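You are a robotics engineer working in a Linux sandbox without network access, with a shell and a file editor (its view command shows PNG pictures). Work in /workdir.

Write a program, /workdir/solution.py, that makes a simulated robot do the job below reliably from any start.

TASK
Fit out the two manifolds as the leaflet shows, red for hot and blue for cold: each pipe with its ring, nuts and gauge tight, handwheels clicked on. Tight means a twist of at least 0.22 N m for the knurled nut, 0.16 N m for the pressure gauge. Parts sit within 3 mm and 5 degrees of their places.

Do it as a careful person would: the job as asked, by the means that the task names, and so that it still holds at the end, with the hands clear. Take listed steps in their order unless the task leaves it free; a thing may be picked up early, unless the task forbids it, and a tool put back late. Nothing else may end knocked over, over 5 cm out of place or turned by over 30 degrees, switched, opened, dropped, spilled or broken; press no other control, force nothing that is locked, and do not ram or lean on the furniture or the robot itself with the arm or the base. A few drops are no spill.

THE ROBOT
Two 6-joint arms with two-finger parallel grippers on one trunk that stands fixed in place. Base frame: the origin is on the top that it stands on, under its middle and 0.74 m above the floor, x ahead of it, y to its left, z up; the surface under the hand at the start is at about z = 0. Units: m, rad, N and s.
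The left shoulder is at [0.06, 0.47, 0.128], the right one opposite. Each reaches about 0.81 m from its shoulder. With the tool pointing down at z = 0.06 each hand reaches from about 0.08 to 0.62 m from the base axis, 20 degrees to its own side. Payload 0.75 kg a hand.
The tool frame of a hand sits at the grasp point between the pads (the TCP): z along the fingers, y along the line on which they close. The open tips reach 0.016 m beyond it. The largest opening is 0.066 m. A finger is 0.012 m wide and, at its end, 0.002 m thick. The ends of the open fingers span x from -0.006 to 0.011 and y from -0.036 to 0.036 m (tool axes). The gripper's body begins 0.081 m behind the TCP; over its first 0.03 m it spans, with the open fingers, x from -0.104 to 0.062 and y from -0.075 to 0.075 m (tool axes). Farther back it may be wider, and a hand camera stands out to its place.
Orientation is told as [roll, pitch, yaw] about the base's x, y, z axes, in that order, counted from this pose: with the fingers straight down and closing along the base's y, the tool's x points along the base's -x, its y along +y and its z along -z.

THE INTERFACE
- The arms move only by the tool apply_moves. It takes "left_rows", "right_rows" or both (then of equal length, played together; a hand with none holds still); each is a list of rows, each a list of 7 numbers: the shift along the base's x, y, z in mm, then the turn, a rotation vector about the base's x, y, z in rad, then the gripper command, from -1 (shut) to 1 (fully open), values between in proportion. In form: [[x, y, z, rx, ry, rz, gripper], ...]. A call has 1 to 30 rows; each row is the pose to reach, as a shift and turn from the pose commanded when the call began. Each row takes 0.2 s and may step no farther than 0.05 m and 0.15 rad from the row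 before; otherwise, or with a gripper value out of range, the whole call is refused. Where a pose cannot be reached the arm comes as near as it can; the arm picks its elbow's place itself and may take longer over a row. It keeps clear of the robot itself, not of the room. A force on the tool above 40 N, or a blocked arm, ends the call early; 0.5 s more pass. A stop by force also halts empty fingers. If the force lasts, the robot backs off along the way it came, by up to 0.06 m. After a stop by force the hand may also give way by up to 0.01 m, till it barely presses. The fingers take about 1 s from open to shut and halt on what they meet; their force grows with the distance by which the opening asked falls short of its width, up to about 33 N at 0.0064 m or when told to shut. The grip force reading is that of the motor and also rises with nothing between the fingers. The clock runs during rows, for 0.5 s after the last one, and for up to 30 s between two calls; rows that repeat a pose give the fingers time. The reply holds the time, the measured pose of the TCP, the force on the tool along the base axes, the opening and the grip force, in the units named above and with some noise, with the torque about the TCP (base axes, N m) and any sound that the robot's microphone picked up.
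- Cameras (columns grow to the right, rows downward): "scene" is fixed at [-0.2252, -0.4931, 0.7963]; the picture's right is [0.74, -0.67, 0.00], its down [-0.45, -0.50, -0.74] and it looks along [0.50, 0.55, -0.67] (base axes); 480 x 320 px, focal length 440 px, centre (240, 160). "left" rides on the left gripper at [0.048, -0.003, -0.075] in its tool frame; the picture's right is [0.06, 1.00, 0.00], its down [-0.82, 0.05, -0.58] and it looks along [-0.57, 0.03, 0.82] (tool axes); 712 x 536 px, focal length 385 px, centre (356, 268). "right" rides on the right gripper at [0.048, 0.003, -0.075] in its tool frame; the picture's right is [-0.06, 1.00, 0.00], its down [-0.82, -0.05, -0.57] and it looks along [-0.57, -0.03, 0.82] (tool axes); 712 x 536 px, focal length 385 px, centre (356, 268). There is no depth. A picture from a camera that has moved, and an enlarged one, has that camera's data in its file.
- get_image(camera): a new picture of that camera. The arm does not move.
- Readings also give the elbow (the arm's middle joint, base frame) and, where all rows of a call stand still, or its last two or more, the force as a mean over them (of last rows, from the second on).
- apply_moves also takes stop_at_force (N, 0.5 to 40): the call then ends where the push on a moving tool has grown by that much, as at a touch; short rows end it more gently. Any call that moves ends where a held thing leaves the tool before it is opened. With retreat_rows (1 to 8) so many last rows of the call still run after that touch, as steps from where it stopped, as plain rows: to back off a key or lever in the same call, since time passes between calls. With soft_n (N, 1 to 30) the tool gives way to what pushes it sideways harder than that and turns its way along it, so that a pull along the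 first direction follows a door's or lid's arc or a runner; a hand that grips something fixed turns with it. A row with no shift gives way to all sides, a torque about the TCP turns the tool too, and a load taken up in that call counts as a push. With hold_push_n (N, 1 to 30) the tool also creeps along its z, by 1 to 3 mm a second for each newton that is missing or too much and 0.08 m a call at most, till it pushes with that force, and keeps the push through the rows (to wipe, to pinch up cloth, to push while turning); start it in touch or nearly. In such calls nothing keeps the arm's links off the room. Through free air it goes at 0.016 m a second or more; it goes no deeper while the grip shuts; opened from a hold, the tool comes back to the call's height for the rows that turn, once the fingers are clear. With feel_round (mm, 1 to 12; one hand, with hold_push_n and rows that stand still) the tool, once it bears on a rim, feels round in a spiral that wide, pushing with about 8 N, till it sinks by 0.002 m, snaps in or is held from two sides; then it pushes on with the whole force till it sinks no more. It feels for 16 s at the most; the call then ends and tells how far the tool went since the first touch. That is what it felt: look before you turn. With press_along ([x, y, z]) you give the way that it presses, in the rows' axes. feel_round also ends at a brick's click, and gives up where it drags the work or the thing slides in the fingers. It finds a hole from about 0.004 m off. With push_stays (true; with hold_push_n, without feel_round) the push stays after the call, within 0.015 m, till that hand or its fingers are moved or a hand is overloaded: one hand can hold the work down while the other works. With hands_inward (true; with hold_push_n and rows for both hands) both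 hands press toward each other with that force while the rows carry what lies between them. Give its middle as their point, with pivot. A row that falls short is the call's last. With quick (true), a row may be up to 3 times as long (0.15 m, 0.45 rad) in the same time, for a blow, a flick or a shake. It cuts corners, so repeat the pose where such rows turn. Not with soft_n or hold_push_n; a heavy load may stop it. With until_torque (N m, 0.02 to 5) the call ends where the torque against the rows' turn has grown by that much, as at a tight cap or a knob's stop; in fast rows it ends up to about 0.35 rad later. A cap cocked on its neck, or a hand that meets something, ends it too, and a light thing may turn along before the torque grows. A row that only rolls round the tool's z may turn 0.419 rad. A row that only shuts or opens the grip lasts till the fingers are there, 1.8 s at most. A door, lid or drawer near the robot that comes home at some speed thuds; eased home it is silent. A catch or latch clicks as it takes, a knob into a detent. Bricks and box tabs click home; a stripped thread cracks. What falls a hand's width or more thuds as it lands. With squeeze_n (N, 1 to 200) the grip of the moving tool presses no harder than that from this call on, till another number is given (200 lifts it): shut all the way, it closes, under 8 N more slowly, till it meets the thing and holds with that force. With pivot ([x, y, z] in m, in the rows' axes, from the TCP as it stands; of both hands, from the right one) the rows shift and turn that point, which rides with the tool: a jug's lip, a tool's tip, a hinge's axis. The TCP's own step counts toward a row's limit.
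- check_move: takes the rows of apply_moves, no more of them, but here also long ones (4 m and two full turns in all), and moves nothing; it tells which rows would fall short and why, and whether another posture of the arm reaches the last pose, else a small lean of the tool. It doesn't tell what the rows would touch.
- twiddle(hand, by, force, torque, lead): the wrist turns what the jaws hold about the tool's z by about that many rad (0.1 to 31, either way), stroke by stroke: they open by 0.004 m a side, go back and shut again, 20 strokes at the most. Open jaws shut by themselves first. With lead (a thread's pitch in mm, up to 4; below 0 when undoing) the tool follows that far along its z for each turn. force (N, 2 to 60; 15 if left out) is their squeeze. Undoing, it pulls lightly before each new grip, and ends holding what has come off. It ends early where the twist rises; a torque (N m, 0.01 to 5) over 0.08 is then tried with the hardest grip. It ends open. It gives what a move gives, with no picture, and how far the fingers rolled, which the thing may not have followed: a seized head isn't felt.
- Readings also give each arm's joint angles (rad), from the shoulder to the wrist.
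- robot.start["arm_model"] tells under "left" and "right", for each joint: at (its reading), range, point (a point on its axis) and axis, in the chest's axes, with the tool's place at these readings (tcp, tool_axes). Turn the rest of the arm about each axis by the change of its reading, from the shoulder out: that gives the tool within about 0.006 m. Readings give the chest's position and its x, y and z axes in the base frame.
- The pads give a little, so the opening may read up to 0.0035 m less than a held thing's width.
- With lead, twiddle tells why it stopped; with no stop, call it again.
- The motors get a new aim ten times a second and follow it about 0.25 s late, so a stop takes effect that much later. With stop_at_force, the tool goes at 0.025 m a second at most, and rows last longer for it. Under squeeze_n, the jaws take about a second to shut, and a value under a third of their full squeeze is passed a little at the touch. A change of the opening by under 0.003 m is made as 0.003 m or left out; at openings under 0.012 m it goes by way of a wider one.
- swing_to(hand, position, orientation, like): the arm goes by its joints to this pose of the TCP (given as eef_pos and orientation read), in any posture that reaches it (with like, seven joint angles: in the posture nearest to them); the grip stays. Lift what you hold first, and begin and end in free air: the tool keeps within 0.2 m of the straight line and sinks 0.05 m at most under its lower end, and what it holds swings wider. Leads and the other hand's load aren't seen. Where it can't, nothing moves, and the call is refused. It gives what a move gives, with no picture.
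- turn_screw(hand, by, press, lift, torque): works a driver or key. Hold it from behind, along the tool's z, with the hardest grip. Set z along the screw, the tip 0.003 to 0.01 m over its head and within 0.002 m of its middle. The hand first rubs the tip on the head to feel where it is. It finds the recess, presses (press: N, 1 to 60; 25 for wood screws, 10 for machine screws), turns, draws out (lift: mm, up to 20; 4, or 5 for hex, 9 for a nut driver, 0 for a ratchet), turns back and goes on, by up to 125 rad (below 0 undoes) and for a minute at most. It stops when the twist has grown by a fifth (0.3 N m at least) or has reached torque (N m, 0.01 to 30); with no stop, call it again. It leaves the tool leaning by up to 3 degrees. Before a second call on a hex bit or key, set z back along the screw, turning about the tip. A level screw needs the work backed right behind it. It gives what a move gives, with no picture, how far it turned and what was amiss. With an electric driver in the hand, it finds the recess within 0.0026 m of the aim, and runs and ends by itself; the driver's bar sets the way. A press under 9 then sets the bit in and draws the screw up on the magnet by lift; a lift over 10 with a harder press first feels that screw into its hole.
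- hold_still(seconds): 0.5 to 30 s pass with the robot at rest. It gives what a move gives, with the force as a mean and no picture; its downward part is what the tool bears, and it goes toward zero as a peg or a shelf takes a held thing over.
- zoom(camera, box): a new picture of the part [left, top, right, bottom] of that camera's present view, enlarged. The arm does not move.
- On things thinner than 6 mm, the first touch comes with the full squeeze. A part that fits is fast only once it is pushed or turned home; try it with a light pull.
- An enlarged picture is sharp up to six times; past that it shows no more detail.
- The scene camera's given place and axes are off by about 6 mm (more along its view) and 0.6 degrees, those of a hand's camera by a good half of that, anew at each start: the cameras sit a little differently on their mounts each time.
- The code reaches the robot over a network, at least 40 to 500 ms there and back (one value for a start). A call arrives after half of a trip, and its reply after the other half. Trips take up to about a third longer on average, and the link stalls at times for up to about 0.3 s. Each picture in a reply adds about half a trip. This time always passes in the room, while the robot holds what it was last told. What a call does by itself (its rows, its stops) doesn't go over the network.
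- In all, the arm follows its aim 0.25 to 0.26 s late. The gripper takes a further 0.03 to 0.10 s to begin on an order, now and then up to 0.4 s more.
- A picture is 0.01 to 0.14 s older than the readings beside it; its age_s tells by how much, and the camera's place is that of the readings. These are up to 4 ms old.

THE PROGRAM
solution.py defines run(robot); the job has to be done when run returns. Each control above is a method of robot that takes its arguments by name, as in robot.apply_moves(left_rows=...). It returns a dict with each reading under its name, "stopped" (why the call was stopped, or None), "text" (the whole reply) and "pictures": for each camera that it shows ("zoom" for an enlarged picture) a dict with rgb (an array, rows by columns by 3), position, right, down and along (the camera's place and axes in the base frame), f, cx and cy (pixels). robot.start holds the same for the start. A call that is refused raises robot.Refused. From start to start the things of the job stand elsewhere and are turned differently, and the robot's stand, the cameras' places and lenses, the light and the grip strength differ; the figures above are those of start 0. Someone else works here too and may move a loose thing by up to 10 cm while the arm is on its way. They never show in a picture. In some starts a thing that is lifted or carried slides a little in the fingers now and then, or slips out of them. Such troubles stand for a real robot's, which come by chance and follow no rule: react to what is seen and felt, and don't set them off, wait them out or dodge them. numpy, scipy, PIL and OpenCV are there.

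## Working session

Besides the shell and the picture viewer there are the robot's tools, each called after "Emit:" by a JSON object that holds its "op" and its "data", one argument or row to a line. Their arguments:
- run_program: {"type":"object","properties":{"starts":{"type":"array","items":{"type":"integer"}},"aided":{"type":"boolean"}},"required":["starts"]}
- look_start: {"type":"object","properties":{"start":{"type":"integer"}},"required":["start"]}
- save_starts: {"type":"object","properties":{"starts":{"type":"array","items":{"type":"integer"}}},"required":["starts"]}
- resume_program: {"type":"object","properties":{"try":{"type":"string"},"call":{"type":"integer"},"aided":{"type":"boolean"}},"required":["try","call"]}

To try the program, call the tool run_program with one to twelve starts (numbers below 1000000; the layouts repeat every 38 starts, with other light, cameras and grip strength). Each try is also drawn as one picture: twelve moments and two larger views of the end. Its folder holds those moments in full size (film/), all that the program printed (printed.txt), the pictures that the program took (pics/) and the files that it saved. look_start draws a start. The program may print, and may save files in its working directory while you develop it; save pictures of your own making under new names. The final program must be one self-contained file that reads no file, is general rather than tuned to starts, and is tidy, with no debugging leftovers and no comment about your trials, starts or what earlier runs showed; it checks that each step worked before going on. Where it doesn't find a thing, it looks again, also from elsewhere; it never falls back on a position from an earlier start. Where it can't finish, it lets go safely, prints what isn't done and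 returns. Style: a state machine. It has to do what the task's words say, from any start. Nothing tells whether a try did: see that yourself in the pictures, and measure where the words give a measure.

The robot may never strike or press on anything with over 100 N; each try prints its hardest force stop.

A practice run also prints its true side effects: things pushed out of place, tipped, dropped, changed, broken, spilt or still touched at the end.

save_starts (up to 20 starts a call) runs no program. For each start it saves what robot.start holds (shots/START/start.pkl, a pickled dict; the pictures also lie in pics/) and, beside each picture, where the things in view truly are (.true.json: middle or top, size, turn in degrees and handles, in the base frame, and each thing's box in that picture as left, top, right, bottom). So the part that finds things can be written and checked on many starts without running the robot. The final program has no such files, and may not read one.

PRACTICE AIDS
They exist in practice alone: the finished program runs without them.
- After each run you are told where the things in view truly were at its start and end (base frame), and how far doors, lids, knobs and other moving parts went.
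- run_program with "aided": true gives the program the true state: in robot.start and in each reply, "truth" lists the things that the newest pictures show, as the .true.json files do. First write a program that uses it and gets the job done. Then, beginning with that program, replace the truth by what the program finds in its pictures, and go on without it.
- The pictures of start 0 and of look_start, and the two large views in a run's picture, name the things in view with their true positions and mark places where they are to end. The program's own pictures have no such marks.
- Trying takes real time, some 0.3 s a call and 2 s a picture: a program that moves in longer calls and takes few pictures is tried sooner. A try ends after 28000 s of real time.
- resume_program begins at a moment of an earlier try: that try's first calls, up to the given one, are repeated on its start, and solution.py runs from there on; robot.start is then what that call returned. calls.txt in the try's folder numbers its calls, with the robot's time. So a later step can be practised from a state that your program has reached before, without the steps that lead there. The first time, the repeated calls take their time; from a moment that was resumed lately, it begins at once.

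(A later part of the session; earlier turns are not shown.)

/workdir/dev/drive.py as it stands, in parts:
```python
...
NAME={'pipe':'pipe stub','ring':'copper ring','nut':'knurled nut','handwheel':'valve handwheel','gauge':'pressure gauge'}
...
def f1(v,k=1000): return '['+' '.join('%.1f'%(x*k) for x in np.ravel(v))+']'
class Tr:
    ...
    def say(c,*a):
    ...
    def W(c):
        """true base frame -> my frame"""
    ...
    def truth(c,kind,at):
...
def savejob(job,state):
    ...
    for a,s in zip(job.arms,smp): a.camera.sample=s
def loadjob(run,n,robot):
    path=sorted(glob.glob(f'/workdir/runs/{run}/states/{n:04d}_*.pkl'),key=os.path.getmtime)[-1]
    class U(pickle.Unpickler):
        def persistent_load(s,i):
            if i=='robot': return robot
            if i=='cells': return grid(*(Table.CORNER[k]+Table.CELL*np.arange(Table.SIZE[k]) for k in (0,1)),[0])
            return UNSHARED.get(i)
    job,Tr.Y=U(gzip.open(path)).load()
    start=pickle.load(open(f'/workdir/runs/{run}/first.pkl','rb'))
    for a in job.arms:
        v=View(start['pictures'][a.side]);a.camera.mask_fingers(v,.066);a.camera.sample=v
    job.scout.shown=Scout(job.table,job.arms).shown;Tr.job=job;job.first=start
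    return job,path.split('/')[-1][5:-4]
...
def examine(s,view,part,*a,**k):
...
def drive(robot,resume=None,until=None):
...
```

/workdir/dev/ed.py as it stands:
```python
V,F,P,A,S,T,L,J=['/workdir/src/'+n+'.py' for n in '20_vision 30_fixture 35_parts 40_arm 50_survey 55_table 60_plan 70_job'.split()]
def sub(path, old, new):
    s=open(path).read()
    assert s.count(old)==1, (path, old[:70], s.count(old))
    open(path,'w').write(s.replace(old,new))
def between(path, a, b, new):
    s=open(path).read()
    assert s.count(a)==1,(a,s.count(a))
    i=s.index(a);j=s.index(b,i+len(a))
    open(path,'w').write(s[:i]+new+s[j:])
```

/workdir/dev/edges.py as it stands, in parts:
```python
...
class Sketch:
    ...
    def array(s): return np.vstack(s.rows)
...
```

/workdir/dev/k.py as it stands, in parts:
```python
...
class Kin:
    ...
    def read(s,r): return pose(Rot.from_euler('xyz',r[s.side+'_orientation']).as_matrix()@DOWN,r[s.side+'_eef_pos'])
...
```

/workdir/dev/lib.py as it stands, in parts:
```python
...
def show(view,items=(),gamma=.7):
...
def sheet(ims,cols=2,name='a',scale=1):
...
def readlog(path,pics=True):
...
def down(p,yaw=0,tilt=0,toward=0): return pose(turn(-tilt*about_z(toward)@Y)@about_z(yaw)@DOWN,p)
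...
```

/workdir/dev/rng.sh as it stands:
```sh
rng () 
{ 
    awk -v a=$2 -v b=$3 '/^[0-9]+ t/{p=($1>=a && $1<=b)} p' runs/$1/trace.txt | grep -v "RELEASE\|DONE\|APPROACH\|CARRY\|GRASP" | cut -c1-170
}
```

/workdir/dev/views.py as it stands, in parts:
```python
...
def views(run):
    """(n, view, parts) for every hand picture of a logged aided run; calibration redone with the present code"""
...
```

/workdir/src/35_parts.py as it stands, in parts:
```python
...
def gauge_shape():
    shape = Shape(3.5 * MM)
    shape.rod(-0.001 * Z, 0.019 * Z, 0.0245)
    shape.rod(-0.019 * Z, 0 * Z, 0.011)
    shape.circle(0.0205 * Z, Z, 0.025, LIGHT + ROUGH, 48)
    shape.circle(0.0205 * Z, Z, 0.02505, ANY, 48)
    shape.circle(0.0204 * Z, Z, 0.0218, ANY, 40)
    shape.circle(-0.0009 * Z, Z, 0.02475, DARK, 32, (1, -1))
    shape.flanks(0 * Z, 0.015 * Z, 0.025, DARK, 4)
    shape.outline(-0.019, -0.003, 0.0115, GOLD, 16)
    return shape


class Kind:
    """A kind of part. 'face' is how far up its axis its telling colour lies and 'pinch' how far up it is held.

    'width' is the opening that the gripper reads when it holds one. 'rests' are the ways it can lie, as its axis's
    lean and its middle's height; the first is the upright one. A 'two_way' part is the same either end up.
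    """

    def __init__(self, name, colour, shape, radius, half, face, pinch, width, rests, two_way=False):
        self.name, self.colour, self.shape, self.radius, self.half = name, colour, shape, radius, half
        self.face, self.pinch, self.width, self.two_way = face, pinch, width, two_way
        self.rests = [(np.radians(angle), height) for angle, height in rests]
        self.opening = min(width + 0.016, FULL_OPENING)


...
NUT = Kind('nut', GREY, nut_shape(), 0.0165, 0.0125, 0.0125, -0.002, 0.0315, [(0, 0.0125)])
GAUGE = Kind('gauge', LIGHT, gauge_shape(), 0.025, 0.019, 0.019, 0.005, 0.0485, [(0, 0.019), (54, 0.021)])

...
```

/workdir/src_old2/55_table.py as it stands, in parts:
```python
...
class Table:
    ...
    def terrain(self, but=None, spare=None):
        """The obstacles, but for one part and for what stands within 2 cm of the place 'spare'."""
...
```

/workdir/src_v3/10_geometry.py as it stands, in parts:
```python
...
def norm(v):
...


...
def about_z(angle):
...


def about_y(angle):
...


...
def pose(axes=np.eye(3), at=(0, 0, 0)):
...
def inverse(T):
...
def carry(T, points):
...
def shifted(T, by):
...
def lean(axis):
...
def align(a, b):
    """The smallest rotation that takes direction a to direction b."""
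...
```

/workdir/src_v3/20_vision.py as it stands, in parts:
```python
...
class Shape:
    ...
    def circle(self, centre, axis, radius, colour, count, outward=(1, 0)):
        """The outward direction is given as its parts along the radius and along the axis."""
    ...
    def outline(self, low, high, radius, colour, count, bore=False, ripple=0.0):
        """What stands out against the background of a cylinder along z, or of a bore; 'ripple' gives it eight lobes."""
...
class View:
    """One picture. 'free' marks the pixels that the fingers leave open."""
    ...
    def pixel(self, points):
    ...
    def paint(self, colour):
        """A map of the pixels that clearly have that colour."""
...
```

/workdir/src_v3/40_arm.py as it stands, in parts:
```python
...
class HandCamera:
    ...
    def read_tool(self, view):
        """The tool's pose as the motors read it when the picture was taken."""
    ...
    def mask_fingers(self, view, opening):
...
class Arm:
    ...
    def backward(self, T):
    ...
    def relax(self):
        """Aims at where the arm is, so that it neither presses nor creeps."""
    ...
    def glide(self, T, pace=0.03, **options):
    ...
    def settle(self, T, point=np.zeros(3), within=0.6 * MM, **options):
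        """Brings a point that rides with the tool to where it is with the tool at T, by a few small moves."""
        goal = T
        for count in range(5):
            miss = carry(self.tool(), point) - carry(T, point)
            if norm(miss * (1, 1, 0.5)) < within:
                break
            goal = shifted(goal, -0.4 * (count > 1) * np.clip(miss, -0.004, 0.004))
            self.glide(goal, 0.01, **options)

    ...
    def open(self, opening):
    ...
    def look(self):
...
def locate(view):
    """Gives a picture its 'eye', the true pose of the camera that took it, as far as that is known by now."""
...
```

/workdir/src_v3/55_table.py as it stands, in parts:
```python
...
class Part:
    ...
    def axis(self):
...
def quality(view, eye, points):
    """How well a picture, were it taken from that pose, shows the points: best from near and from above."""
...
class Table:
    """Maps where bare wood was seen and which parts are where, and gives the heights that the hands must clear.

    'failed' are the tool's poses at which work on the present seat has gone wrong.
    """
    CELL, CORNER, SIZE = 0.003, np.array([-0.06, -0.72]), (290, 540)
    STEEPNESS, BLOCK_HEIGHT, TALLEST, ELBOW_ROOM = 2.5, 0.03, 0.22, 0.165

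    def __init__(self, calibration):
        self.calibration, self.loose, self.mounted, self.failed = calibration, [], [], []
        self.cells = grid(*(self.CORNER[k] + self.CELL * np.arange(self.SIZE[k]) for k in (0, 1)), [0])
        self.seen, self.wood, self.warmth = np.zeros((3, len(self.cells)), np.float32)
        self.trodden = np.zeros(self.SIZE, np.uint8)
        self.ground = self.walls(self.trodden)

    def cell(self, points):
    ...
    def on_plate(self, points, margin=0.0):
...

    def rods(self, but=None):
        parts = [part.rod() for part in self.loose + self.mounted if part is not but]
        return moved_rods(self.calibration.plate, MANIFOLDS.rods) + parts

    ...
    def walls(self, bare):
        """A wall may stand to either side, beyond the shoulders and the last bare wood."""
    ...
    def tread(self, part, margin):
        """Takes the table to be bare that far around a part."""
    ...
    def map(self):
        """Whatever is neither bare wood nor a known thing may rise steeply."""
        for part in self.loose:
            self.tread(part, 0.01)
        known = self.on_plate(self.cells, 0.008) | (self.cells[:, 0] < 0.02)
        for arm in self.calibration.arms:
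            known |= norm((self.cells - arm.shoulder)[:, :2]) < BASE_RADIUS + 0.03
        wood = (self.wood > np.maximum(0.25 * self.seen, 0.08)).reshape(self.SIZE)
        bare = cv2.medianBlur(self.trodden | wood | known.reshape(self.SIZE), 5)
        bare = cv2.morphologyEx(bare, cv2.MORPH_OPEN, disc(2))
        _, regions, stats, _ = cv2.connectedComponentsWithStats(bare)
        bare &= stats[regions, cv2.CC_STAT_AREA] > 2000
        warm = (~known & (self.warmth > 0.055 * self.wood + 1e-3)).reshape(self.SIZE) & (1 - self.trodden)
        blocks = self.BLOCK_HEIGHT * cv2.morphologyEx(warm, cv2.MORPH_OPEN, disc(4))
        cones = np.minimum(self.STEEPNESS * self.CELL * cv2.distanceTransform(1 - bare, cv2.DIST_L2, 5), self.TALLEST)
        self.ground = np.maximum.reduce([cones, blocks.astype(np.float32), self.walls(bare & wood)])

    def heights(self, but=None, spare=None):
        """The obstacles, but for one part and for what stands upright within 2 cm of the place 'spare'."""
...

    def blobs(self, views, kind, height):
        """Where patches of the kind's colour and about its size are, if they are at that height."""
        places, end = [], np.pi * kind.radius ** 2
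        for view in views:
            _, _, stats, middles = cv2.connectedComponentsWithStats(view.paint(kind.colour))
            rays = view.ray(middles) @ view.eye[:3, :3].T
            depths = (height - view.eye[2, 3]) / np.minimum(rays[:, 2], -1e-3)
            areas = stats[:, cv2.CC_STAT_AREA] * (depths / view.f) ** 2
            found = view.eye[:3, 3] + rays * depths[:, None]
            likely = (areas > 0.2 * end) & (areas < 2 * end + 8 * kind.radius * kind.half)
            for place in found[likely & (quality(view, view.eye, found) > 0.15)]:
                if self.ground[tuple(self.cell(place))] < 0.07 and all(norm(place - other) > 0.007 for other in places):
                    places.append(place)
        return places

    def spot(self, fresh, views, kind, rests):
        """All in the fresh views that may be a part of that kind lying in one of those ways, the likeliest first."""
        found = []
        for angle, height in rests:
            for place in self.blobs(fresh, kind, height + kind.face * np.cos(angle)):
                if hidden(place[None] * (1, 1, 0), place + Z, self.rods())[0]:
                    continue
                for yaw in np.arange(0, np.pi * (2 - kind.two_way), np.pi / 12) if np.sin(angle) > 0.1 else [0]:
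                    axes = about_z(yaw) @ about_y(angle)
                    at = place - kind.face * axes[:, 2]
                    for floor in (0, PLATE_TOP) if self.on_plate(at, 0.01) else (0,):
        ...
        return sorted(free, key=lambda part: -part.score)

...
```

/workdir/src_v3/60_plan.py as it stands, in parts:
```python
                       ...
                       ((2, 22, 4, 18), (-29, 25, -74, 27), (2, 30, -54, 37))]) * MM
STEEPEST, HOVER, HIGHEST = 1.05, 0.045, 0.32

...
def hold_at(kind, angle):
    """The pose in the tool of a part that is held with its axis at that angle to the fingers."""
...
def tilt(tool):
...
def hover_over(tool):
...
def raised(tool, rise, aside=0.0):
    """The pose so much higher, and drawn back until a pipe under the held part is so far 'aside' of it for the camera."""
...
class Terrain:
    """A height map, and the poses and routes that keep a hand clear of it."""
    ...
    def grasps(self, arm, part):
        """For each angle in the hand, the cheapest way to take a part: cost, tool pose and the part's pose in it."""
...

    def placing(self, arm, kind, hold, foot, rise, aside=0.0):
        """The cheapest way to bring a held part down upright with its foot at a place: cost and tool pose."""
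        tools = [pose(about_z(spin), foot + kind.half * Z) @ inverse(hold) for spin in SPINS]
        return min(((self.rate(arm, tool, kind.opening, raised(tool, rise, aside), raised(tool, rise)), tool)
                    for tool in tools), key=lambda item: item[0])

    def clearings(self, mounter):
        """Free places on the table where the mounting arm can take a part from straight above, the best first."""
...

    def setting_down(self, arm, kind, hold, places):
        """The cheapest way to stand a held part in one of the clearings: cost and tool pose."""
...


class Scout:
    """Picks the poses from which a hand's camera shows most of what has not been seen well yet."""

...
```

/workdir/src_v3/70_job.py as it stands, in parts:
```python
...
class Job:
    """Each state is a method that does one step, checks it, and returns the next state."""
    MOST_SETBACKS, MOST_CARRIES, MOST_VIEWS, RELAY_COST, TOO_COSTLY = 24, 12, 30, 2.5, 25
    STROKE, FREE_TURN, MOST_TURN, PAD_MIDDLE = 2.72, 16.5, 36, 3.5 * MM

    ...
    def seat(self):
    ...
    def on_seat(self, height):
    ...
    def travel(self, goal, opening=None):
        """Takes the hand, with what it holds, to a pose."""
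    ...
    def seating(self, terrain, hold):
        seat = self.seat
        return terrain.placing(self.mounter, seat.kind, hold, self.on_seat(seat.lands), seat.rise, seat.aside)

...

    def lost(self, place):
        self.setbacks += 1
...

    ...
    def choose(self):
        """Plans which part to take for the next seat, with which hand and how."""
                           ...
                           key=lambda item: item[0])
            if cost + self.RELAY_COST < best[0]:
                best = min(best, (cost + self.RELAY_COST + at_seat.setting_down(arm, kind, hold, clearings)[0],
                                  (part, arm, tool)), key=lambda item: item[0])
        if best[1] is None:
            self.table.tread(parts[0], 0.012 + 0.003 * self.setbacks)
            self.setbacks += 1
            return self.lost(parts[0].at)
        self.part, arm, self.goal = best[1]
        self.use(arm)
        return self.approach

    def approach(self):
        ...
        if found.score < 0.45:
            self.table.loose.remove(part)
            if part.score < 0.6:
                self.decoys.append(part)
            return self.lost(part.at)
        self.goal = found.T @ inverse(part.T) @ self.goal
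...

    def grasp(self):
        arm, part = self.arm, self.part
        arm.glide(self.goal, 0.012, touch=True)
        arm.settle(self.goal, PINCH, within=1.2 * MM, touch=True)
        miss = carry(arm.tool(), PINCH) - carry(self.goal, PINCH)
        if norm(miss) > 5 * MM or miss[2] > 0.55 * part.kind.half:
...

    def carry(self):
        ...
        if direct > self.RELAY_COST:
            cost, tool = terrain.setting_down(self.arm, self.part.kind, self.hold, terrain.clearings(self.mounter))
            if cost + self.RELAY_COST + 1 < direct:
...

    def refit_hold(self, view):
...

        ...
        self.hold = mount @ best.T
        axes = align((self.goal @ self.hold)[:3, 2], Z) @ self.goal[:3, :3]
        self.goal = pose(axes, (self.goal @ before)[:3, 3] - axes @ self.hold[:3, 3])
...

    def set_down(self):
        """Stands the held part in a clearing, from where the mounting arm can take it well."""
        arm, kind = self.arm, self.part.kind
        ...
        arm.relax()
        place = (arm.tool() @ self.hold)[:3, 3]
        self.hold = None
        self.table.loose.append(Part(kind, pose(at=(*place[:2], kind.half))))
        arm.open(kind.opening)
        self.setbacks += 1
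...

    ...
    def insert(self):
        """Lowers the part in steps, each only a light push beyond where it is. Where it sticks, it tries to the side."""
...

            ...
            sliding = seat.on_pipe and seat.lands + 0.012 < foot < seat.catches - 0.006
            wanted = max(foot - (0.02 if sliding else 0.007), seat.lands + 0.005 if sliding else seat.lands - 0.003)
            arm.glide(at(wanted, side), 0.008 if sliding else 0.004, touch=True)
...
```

View /workdir/v/a.png

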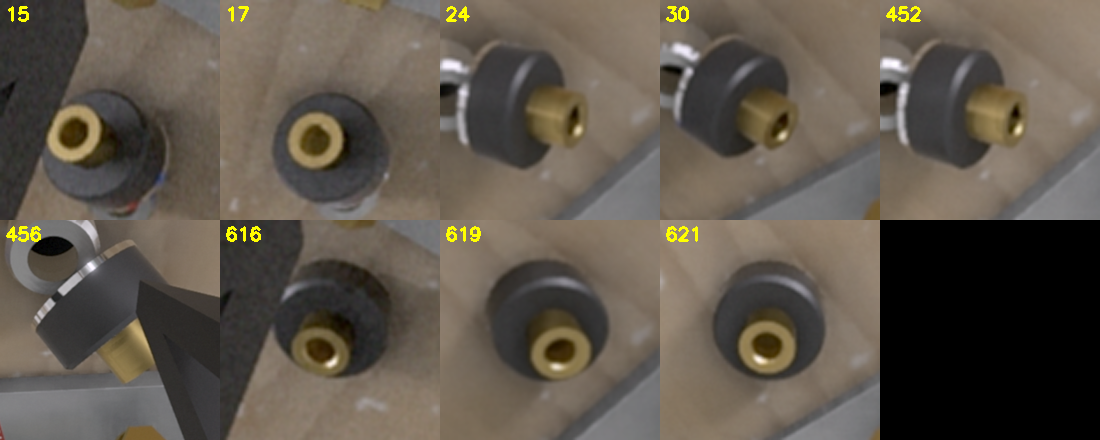

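```bash
cd /workdir/dev; cat > e2.py <<'E'
from ed import *
# rests with a back colour
sub(P,"""lean and its middle's height; the first is the upright one. A 'two_way' part is the same either end up.
    \"\"\"
""","""lean and its middle's height; the first is the upright one. A 'two_way' part is the same either end up.
    'back' is the colour that shows when it has fallen over, if that is another one.
    \"\"\"
""")
sub(P,"pinch, width, rests, two_way=False):","pinch, width, rests, two_way=False, back=None):")
sub(P,"        self.rests = [(np.radians","        self.back = colour if back is None else back\n        self.rests = [(np.radians")
sub(P,"0.0485, [(0, 0.019), (54, 0.021)])","0.0485,\n             [(0, 0.019), (54, 0.021), (90, 0.025), (180, 0.019)], back=DARK)")
sub(T,'''    def blobs(self, views, kind, height):
        """Where patches of the kind's colour and about its size are, if they are at that height."""''','''    def blobs(self, views, kind, colour, height):
        """Where patches of that colour and about the kind's size are, if they are at that height."""''')
sub(T,"view.paint(kind.colour))\n            rays","view.paint(colour))\n            rays")
sub(T,"""            for place in found[likely & (quality(view, view.eye, found) > 0.15)]:""","""            near = np.min([norm((found - arm.shoulder)[:, :2]) for arm in self.calibration.arms], 0) < self.REACH
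            for place in found[likely & near & (quality(view, view.eye, found) > 0.15)]:""")
sub(T,"""            for place in self.blobs(fresh, kind, height + kind.face * np.cos(angle)):""","""            colour, face = (kind.colour, kind.face) if angle < 1.2 else (kind.back, 0)
            for place in self.blobs(fresh, kind, colour, height + face * np.cos(angle)):""")
sub(T,"at = place - kind.face * axes[:, 2]","at = place - face * axes[:, 2]")
# rack
sub(T,"    STEEPNESS, BLOCK_HEIGHT, TALLEST, ELBOW_ROOM = 2.5, 0.03, 0.22, 0.165\n","    STEEPNESS, BLOCK_HEIGHT, TALLEST, ELBOW_ROOM, REACH = 2.5, 0.03, 0.22, 0.165, 0.7\n    RACK_TOP, RACK_HALF = 0.022, (0.036, 0.026)\n")
sub(T,"        self.trodden = np.zeros(self.SIZE, np.uint8)\n","        self.trodden, self.holes = np.zeros(self.SIZE, np.uint8), []\n")
sub(T,"    def rods(self, but=None):",'''    def on_rack(self, points, margin=0.0):
        """The rack is known by the holes in which pipes were seen to stand."""
        if len(self.holes) < 2:
            return np.zeros(points.shape[:-1], bool)
        a, b = max(itertools.combinations(self.holes, 2), key=lambda pair: norm(pair[0] - pair[1]))
        along = about_z(np.arctan2(*(b - a)[1::-1]))
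        offsets = abs((points - (a + b) / 2) @ along)[..., :2] - (norm(b - a) / 2, 0)
        return np.all(offsets < np.add(self.RACK_HALF, margin), -1)

    def rods(self, but=None):''')
sub(T,"""            self.tread(part, 0.01)
        known = self.on_plate(self.cells, 0.008) | (self.cells[:, 0] < 0.02)
""","""            self.tread(part, 0.01)
            standing = part.kind in PIPES.values() and part.axis[2] > 0.99 and part.score > 0.6
            if standing and all(norm(part.at - hole) > 0.03 for hole in self.holes):
                self.holes.append(part.at.copy())
        known = self.on_plate(self.cells, 0.008) | self.on_rack(self.cells, 0.008) | (self.cells[:, 0] < 0.02)
        known |= self.on_plate(self.cells, 0.045) & self.on_rack(self.cells, 0.045)
""")
sub(T,"""        self.ground = np.maximum.reduce([cones, blocks.astype(np.float32), self.walls(bare & wood)])
""","""        rack = self.RACK_TOP * self.on_rack(self.cells).reshape(self.SIZE)
        self.ground = np.maximum.reduce([cones, blocks, rack, self.walls(bare & wood)]).astype(np.float32)
""")
# placing
between(L,"    def placing(self","        return min(((self.rate",'''    def placing(self, arm, kind, hold, middle, rise, aside=0.0):
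        """The cheapest way to bring a held part down, its z up and its middle at a place: cost and tool pose."""
        tools = [pose(about_z(spin), middle) @ inverse(hold) for spin in SPINS]
''')
between(L,"    def setting_down(self","class Scout",'''    def setting_down(self, arm, part, hold, places):
        """The cheapest way to put a held part in one of the clearings, upright or more so than it lay: cost and tool pose."""
        best = np.inf, None
        for angle, height in part.kind.rests:
            righted = pose(about_y(angle * np.sign(hold[0, 2])) @ hold[:3, :3], hold[:3, 3])
            if angle and angle > lean(part.axis) - 0.3 or tilt(righted) > STEEPEST:
                continue
            for rank, place in enumerate(places):
                extra = 0.1 * rank + RELAY_COST * angle
                if best[0] < extra + 0.8 * tilt(righted) ** 2 + 0.5:
                    break
                cost, tool = self.placing(arm, part.kind, righted, place + height * Z, HOVER)
                best = min(best, (cost + extra, tool), key=lambda item: item[0])
        return best


''')
sub(L,"STEEPEST, HOVER, HIGHEST = 1.05, 0.045, 0.32","STEEPEST, HOVER, HIGHEST, RELAY_COST = 1.05, 0.045, 0.32, 2.5")
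sub(J,"MOST_VIEWS, RELAY_COST, TOO_COSTLY = 24, 12, 30, 2.5, 25","MOST_VIEWS, TOO_COSTLY = 24, 12, 30, 25")
s=open(J).read().replace('self.RELAY_COST','RELAY_COST');open(J,'w').write(s)
sub(J,"return terrain.placing(self.mounter, seat.kind, hold, self.on_seat(seat.lands), seat.rise, seat.aside)","middle = self.on_seat(seat.lands + seat.kind.half)\n        return terrain.placing(self.mounter, seat.kind, hold, middle, seat.rise, seat.aside)")
sub(J,"at_seat.setting_down(arm, kind, hold, clearings)","at_seat.setting_down(arm, part, hold, clearings)")
sub(J,"terrain.setting_down(self.arm, self.part.kind, self.hold,","terrain.setting_down(self.arm, self.part, self.hold,")
sub(J,"axes = align((self.goal @ self.hold)[:3, 2], Z) @ self.goal[:3, :3]","axes = align((self.goal @ self.hold)[:3, 2], (self.goal @ before)[:3, 2]) @ self.goal[:3, :3]")
sub(J,"""        place = (arm.tool() @ self.hold)[:3, 3]
        self.hold = None
        self.table.loose.append(Part(kind, pose(at=(*place[:2], kind.half))))
""","""        planned = self.goal @ self.hold
        self.table.loose.append(Part(kind, shifted(planned, (arm.tool() @ self.hold - planned)[:3, 3] * (1, 1, 0))))
        self.hold = None
""")
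sub(J,'"""Stands the held part in a clearing, from where the mounting arm can take it well."""','"""Puts the held part in a clearing, from where the mounting arm can take it well."""')
sub(J,"""            self.table.tread(parts[0], 0.012 + 0.003 * self.setbacks)
            self.setbacks += 1
""","""            self.table.tread(parts[0], 0.012 + 0.003 * self.setbacks)
            self.setbacks += 1
            if parts[0].score < 0.65:
                self.forget(parts[0])
""")
sub(J,"""            self.table.loose.remove(part)
            if part.score < 0.6:
                self.decoys.append(part)
""","""            self.forget(part)
""")
sub(J,"    def lost(self, place):",'''    def forget(self, part):
        """Drops a find that did not hold up. An unsure one is not taken for a part again."""
        self.table.loose.remove(part)
        if part.score < 0.65:
            self.decoys.append(part)

    def lost(self, place):''')
sub(J,"""        arm.glide(self.goal, 0.012, touch=True)
        arm.settle(self.goal, PINCH, within=1.2 * MM, touch=True)
""","""        arm.glide(self.goal, 0.009, touch=True)
        if arm.tool()[2, 3] < self.goal[2, 3] + 0.007:
            arm.settle(self.goal, PINCH, within=1.2 * MM, touch=True)
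""")
sub(A,"np.clip(miss, -0.004, 0.004))","np.clip(miss, -0.004, (0.004, 0.004, 0.001)))")
sub(J,"else seat.lands - 0.003)","else seat.lands - 0.002)")
E
python e2.py; python - <<'E'
from drive import *
print([tilt(pose(about_y(.5*np.sign(hold_at(GAUGE,a)[0,2]))@hold_at(GAUGE,a)[:3,:3])) for a in (2,-2)])
class R: n=0
Tr.robot=R
job,_=loadjob('029_start36',602,R);views=[]
for n,name,kw,rep in readlog('029_start36'):
    if name=='get_image' and 602<n<640:
        a=job.arms[kw['camera']=='right'];v=View(rep['pictures'][a.side],a.camera.balance);a.camera.mask_fingers(v,.066);v.arm=a;v.q=a.backward(a.camera.read_tool(v));locate(v);views.append(v)
t=job.table;t.holes=[]
print(carry(Tr.W(),(.29,-.123,.019)))
for rest in GAUGE.rests:
    t0=time.time();f=t.spot(views,views,GAUGE,[rest]);print(rest,len(f),'%.1fs'%(time.time()-t0),[(f1(p.at),round(p.score,2)) for p in f[:4]])
p=f[0];ims=[]
for v in sorted(views,key=lambda v:-quality(v,v.eye,p.at))[:3]:
    q=t.examine(v,p,.01);print(q.score,f1(q.at));u=v.pixel(carry(inverse(v.eye),q.at));ims.append(cv2.resize(cv2.getRectSubPix(show(v,[(GAUGE.shape,inverse(v.eye)@q.T)]),(110,110),tuple(map(float,u))),None,fx=3,fy=3))
sheet(ims,3)
E
```

```text
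[np.float64(1.5), np.float64(1.5)]
[ 0.29 -0.12  0.02]
(np.float64(0.0), 0.019) 48 1.5s [('[593.9 -368.2 19.0]', np.float64(0.43)), ('[582.8 -107.8 19.0]', np.float64(0.29)), ('[-61.3 26.3 19.0]', np.float64(0.27)), ('[384.2 108.1 31.0]', np.float64(0.25))]
(np.float64(0.9424777960769379), 0.021) 1060 34.0s [('[604.8 -398.8 21.0]', np.float64(0.53)), ('[604.5 -399.4 21.0]', np.float64(0.53)), ('[601.7 -359.7 21.0]', np.float64(0.5)), ('[608.2 -391.0 21.0]', np.float64(0.48))]
(np.float64(1.5707963267948966), 0.025) 1161 32.6s [('[596.1 -365.2 25.0]', np.float64(0.44)), ('[578.3 -372.7 25.0]', np.float64(0.41)), ('[596.1 -367.1 25.0]', np.float64(0.39)), ('[604.5 -357.8 25.0]', np.float64(0.38))]
(np.float64(3.141592653589793), 0.019) 46 1.5s [('[297.5 -121.1 19.0]', np.float64(0.59)), ('[296.8 -121.0 19.0]', np.float64(0.56)), ('[296.6 -121.0 19.0]', np.float64(0.55)), ('[296.4 -121.2 19.0]', np.float64(0.55))]
0.744924398798928 [295.7 -122.0 17.4]
0.6642751715040732 [295.2 -120.5 17.3]
0.6219377065678371 [294.1 -124.4 17.7]
```

View /workdir/v/a.png

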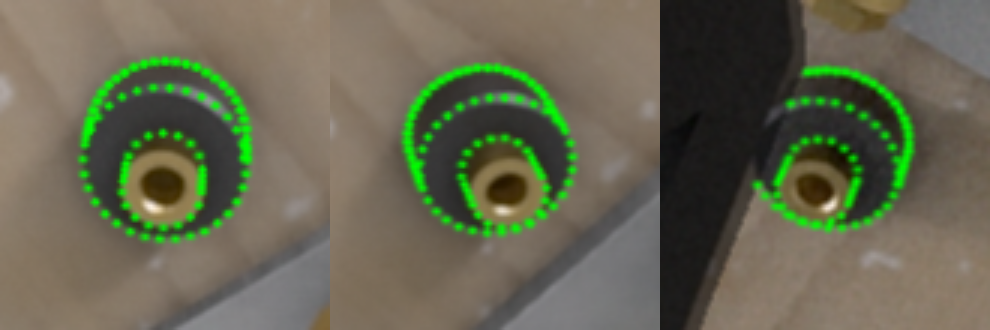

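```bash
cd /workdir/dev; python - <<'E'
from ed import *
sub(P,"    shape.circle(0.0205 * Z, Z, 0.025, LIGHT + ROUGH, 48)\n","    shape.circle(0.0192 * Z, Z, 0.0238, LIGHT + ROUGH, 48)\n")
sub(P,"    shape.outline(-0.019, -0.003, 0.0115, GOLD, 16)\n","    shape.outline(-0.019, -0.003, 0.0115, GOLD, 16)\n    shape.circle(-0.0192 * Z, Z, 0.0062, DARK, 12)\n")
E
cat > gtest.py <<'E'
from drive import *
class R: n=0
Tr.robot=R
for run,st,lo,hi,k in (('029_start36',602,602,640,3),('029_start23',None,0,45,1),('029_start27',None,0,45,0),('029_start11',None,0,45,0)):
    st=st or sorted(int(os.path.basename(p)[:4]) for p in glob.glob(f'/workdir/runs/{run}/states/*choose.pkl'))[0]
    job,_=loadjob(run,st,R);views=[]
    for n,name,kw,rep in readlog(run):
        if n>hi: break
        if name=='get_image' and lo<n<(hi if lo else st+1):
            a=job.arms[kw['camera']=='right'];v=View(rep['pictures'][a.side],a.camera.balance);a.camera.mask_fingers(v,.066);v.arm=a;v.q=a.backward(a.camera.read_tool(v));locate(v);views.append(v)
    t=job.table;t.holes=[];t.loose=[p for p in t.loose if p.kind is not GAUGE]
    for j in sorted({0,k,3}):
        f=t.spot(views,views,GAUGE,[GAUGE.rests[j]]);g=[p for p in f if norm(p.at-f[0].at)>.04][:1];print(run,j,[(f1(p.at),round(float(p.score),2)) for p in f[:1]+g])
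E
python gtest.py
python - <<'E'
s=open('drive.py').read()
s=s.replace("    job.scout.shown=Scout(","    for k,v in UPGRADE.items():\n        for o in eval(k): [o.__dict__.setdefault(a,b) for a,b in v.items()]\n    job.scout.shown=Scout(").replace("def loadjob(","UPGRADE={}\ndef loadjob(")
open('drive.py','w').write(s)
E
cat > ../solution.py <<'E'
import sys;sys.path.insert(0,'/workdir/dev')
import drive as D
D.UPGRADE['[job.table]']={'holes':[]}
def run(robot): D.drive(robot,resume=('029_start36',602))
E
```

```text
029_start36 0 [('[592.9 -371.0 19.0]', 0.43), ('[581.0 -103.1 19.0]', 0.3)]
029_start36 3 [('[294.7 -122.1 19.0]', 0.77), ('[603.9 -363.7 19.0]', 0.3)]
029_start23 0 [('[440.2 25.2 19.0]', 0.48), ('[-28.9 -60.8 19.0]', 0.45)]
029_start23 1 [('[449.6 15.6 21.0]', 0.82), ('[-45.4 -67.3 21.0]', 0.47)]
029_start23 3 [('[285.4 -263.8 19.0]', 0.31), ('[203.4 226.5 19.0]', 0.31)]
029_start27 0 [('[220.4 107.2 31.0]', 0.68), ('[-27.7 -59.6 19.0]', 0.39)]
029_start27 3 [('[226.1 -254.7 19.0]', 0.3), ('[593.9 -214.0 19.0]', 0.27)]
029_start11 0 [('[469.2 0.3 19.0]', 0.78), ('[-27.5 -60.0 19.0]', 0.44)]
029_start11 3 [('[133.0 -422.1 19.0]', 0.46), ('[588.0 -393.5 19.0]', 0.4)]
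```

Emit:
{"op": "resume_program", "data": {
  "try": "029_start36",
  "call": 602,
  "aided": true
}}

```text
start 36: the program ran to its end; ended at 1345 s after 109 calls; force stops 0; side effects: none; picture: runs/030_start36/film.png
truly, at the start (base frame, m): pipe stub middle [0.265, 0.315, 0.044], turned -90.0 degrees; pipe stub middle [0.385, 0.315, 0.044], turned -90.0 degrees; copper ring middle [0.458, 0.03, 0.005], turned -65.0 degrees; pipe stub middle [0.445, 0.315, 0.044], turned -90.0 degrees; copper ring middle [0.176, 0.166, 0.005], turned 98.0 degrees; pipe stub middle [0.325, 0.315, 0.044], turned -90.0 degrees; copper ring middle [0.507, 0.14, 0.005], turned -146.0 degrees; knurled nut middle [0.051, -0.093, 0.013], turned 80.0 degrees; knurled nut middle [0.476, -0.025, 0.013], turned -156.0 degrees; knurled nut middle [0.314, -0.163, 0.013], turned -8.0 degrees; knurled nut middle [0.192, -0.244, 0.013], turned -72.0 degrees; valve handwheel middle [0.384, -0.23, 0.01], turned 20.0 degrees; valve handwheel middle [0.397, -0.145, 0.01], turned 54.0 degrees; pressure gauge middle [0.292, -0.136, 0.031], turned -153.0 degrees; leaflet middle [0.654, 0.08, 0.133], turned -90.0 degrees; cable entry middle [0.225, -0.34, 0.017], turned -90.0 degrees
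truly, at the end (base frame, m): pipe stub middle [0.361, 0.055, 0.1], turned -120.0 degrees; pipe stub middle [0.361, 0.12, 0.1], turned -120.0 degrees; pipe stub middle [0.269, 0.12, 0.1], turned -136.0 degrees; pipe stub middle [0.269, 0.055, 0.1], turned -119.0 degrees; knurled nut middle [0.269, 0.055, 0.082], turned -94.0 degrees; knurled nut middle [0.361, 0.12, 0.082], turned 92.0 degrees; knurled nut middle [0.269, 0.12, 0.082], turned -1.0 degrees; knurled nut middle [0.361, 0.055, 0.082], turned 85.0 degrees; valve handwheel middle [0.361, 0.19, 0.09], turned -84.0 degrees; valve handwheel middle [0.269, 0.19, 0.09], turned 55.0 degrees; pressure gauge middle [0.269, -0.025, 0.087], turned -89.0 degrees; subpanel cover middle [0.403, -0.46, 0.016], turned -180.0 degrees; cable entry middle [0.225, -0.34, 0.017], turned -90.0 degrees; breaker schedule card middle [0.622, -0.405, 0.059], turned -90.0 degrees
t 1344.6 calls 711 left 0 undone 0 616:carry>set_down
```

```bash
cd /workdir; . dev/rng.sh; rng 030_start36 600 720 | cut -c1-140; ls runs/029_start27/states | head -30 | tr '\n' ' '
```

```text
602 t1143 SEARCH l 
606 t1149 SEARCH l 
   found gauge [294.8 -122.9 19.0] lean 3.1 s 0.56
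610 t1159 CHOOSE l gauge on the cold manifold
   right [294.8 -122.9 19.0] tilt 0.74 q [0.7 0.3 2.1 1.1 0.8 1.1] crowd 1.3
   examine 613 gauge s 0.87 moved [-1.4 -1.1 0.1] T-me [1.0 1.4 -0.1] tilt 180
   miss [0.2 0.5 1.7] w 0.0483 hold [6.6 -0.0 5.7]
616 t1178 SET_DOWN r 
   hold 619 share 0.66 shift [-0.4 0.1 -0.6] turn 0.5 T-me [0.3 1.2 0.2] tilt 90
623 t1193 CHOOSE r gauge on the cold manifold
   left [163.8 141.5 25.0] tilt 0.57 q [-1.1 -0.1 2.5 -1.0 0.3 -1.8] crowd 1.1
   examine 626 gauge s 0.60 moved [-1.5 2.0 -0.3] T-me [-0.2 0.8 0.3] tilt 91
626 t1205 CHOOSE l gauge on the cold manifold
   left [162.3 143.5 24.7] tilt 0.62 q [-1.1 -0.1 2.5 -1.2 0.3 1.5] crowd 1.1
   examine 629 gauge s 0.80 moved [-0.7 0.6 0.2] T-me [0.5 0.2 0.1] tilt 91
   miss [-0.8 -1.4 1.6] w 0.0486 hold [0.1 0.0 12.0]
632 t1220 AIM l 
   hold 635 share 0.98 shift [-0.5 0.0 -0.8] turn 0.7 T-me [0.0 0.3 0.4] tilt 1
   entry [0.0 0.0 0.0] slack [-0.6 0.0 -0.8] tilt 1.01 q5 1.4
635 t1230 INSERT l 
   foot [-1.9 0.4 -0.3] F 7.7
654 t1252 SCREW l 
   stroke to 2.71 w 0.0486 off [0.3 -0.7 109.2]
   stroke to 2.71 w 0.049 off [0.2 -0.6 109.0]
   stroke to 2.70 w 0.0486 off [0.4 -0.7 108.1]
   stroke to -0.44 w 0.0485 off [0.6 -0.7 107.4]
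688 t1316 TIGHTEN l 
708 t1337 CHOOSE l 
708 t1337 FINISH l 
cpu {'search': 10, 'choose': 2, 'approach': 1, 'grasp': 0, 'carry': 0, 'set_down': 1, 'aim': 0, 'insert': 0, 'release': 0, 'screw': 0, 'tigh
0026_search.pkl 0031_search.pkl 0035_choose.pkl 0042_carry.pkl 0057_choose.pkl 0064_carry.pkl 0079_choose.pkl 0086_carry.pkl 0098_choose.pkl 0103_carry.pkl 0117_choose.pkl 0123_carry.pkl 0137_choose.pkl 0142_carry.pkl 0155_choose.pkl 0160_carry.pkl 0177_choose.pkl 0183_choose.pkl 0194_choose.pkl 0201_choose.pkl 0212_choose.pkl 0221_choose.pkl 0227_choose.pkl 0234_choose.pkl 0241_choose.pkl 0247_choose.pkl 0254_choose.pkl 0261_choose.pkl 0267_choose.pkl 0277_choose.pkl 
```

```bash
cd /workdir/dev
python - <<'E'
from drive import *
class R: n=0
Tr.robot=R;UPGRADE['[job.table]']={'holes':[]}
j0,_=loadjob('029_start27',35,R);j0.table.map();print(np.array(j0.table.holes)*1000)
job,_=loadjob('029_start27',177,R);t=job.table;t.holes=j0.table.holes;t.map();p=t.loose[[q.kind for q in t.loose].index(RING)]
h=t.heights(but=p);i,j=t.cell(p.at)
print((h[i-14:i+15:4,j-12:j+13]*1000).astype(int))
for c,tool,hold in sorted(Terrain(t,but=p).grasps(job.arms[0],p),key=lambda x:x[0])[:3]: print(round(c,1),tool[:3,1],tool[:3,2])
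E
cat > expflip.py <<'E'
from drive import *
def put(job,part,target,height):
    terr=Terrain(job.table,but=part);best=(1e9,);arm=job.arms[0];pl=terr.clearings(arm)[:3]
    for cost,tool,hold in terr.grasps(arm,part):
        for sg in (1,-1):
            rg=pose(about_y(sg*target)@hold[:3,:3],hold[:3,3])
            if tilt(rg)<1:
                for p in pl:
                    c,_=terr.placing(arm,part.kind,rg,p+height*Z,HOVER)
                    if c+cost<best[0]: best=(c+cost,tool,sg,p)
    _,job.goal,sg,p=best;job.part=part;job.use(arm);job.travel(hover_over(job.goal),part.kind.opening);job.look();Tr.say('HOVER',job.robot.n)
    fix(job,part,True);job.grasp()
    h=job.hold;_,job.goal=terr.placing(arm,part.kind,pose(about_y(sg*target)@h[:3,:3],h[:3,3]),p+height*Z,HOVER)
    job.travel(raised(job.goal,HOVER));job.look();Tr.say('HELD',job.robot.n)
    arm.glide(raised(job.goal,.006),.012);arm.glide(raised(job.goal,-.001),.004,touch=True);arm.relax();part=Part(part.kind,job.goal@h);job.hold=None;job.table.loose.append(part);arm.open(part.kind.opening)
    for yaw,hh,tl in ((0,.07,0),(1.5,.07,.4),(-1.5,.25,0)):
        job.travel(down(part.at+hh*Z,yaw-1,tl,yaw-1),FULL_OPENING);job.look();Tr.say('SHOT',job.robot.n,part.kind.name,target,f1(part.at),Tr.truth(part.kind,part.at))
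    fix(job,part);return part
def fix(job,part,goal=False):
    t=min((t for t in job.robot.truth if t['name']==NAME[part.kind.name.split()[-1]]),key=lambda t:norm(carry(Tr.W(),t['centre'])-part.at));d=carry(Tr.W(),t['centre'])-part.at
    part.T=shifted(part.T,d)
    if goal: job.goal=shifted(job.goal,d)
def exp(robot):
    _c=Job.choose
    def choose(s):
        if not getattr(s,'did',0):
            s.did=1
            for kind in (NUT,WHEELS[RED]):
                part=min((p for p in s.table.loose if p.kind is kind),key=lambda p:abs(norm(p.at-s.arms[0].shoulder)-.42))
                part=put(s,part,np.pi/2,kind.radius);part=put(s,part,np.pi,kind.half)
            savejob(s,'choose');return None
        return _c(s)
    Job.choose=choose;drive(robot)
E
cat > ../solution.py <<'E'
import sys,os;sys.path.insert(0,'/workdir/dev')
from drive import drive
def run(robot):
    if os.getcwd().endswith('start0'):
        import expflip;expflip.exp(robot)
    else: drive(robot)
E
cd ..; rm -rf src_v4; cp -r src src_v4
```

```text
[[263.51 467.02  44.  ]
 [383.66 467.    44.  ]
 [323.5  467.37  44.  ]
 [443.41 467.12  44.  ]]
[[63 63 63 53 53 53  0  0  0  0  0  0  0  0  0  0  0  0  0 22 22 22 22 22 22]
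 [12 12 12 12 12  0  0  0  0  0  0  0  0  0  0  0  0  0  0 22 22 22 22 22 22]
 [12 12 12 12 12  0  0  0  0  0  0  0  0  0  0  0  0  0  0 22 22 22 22 22 22]
 [12 12 12 12 12  0  0  0  0  0  0  0  0  0  0  0  0  0  0 22 22 22 22 22 22]
 [12 12 12 12 12  0  0  0  0  0  0  0  0  0  0  0  0  0  0 22 22 22 22 22 22]
 [12 12 12 12 12  0  0  0  0  0  0  0  0  0  0  0  0  0  0 22 22 22 22 22 22]
 [63 63 63 63 53 53 53 53  0  0  0  0  0  0  0  0  0  0  0 22 22 22 22 22 22]
 [63 63 63 63 53 53 53 53 53  0  0  0  0  0  0  0  0  0  0 22 22 22 22 22 22]]
4.3 [-1.  0.  0.] [-0.   -0.2  -0.98]
4.4 [ 1. -0.  0.] [-0.   -0.39 -0.92]
4.6 [0.97 0.26 0.  ] [ 0.05 -0.19 -0.98]
```

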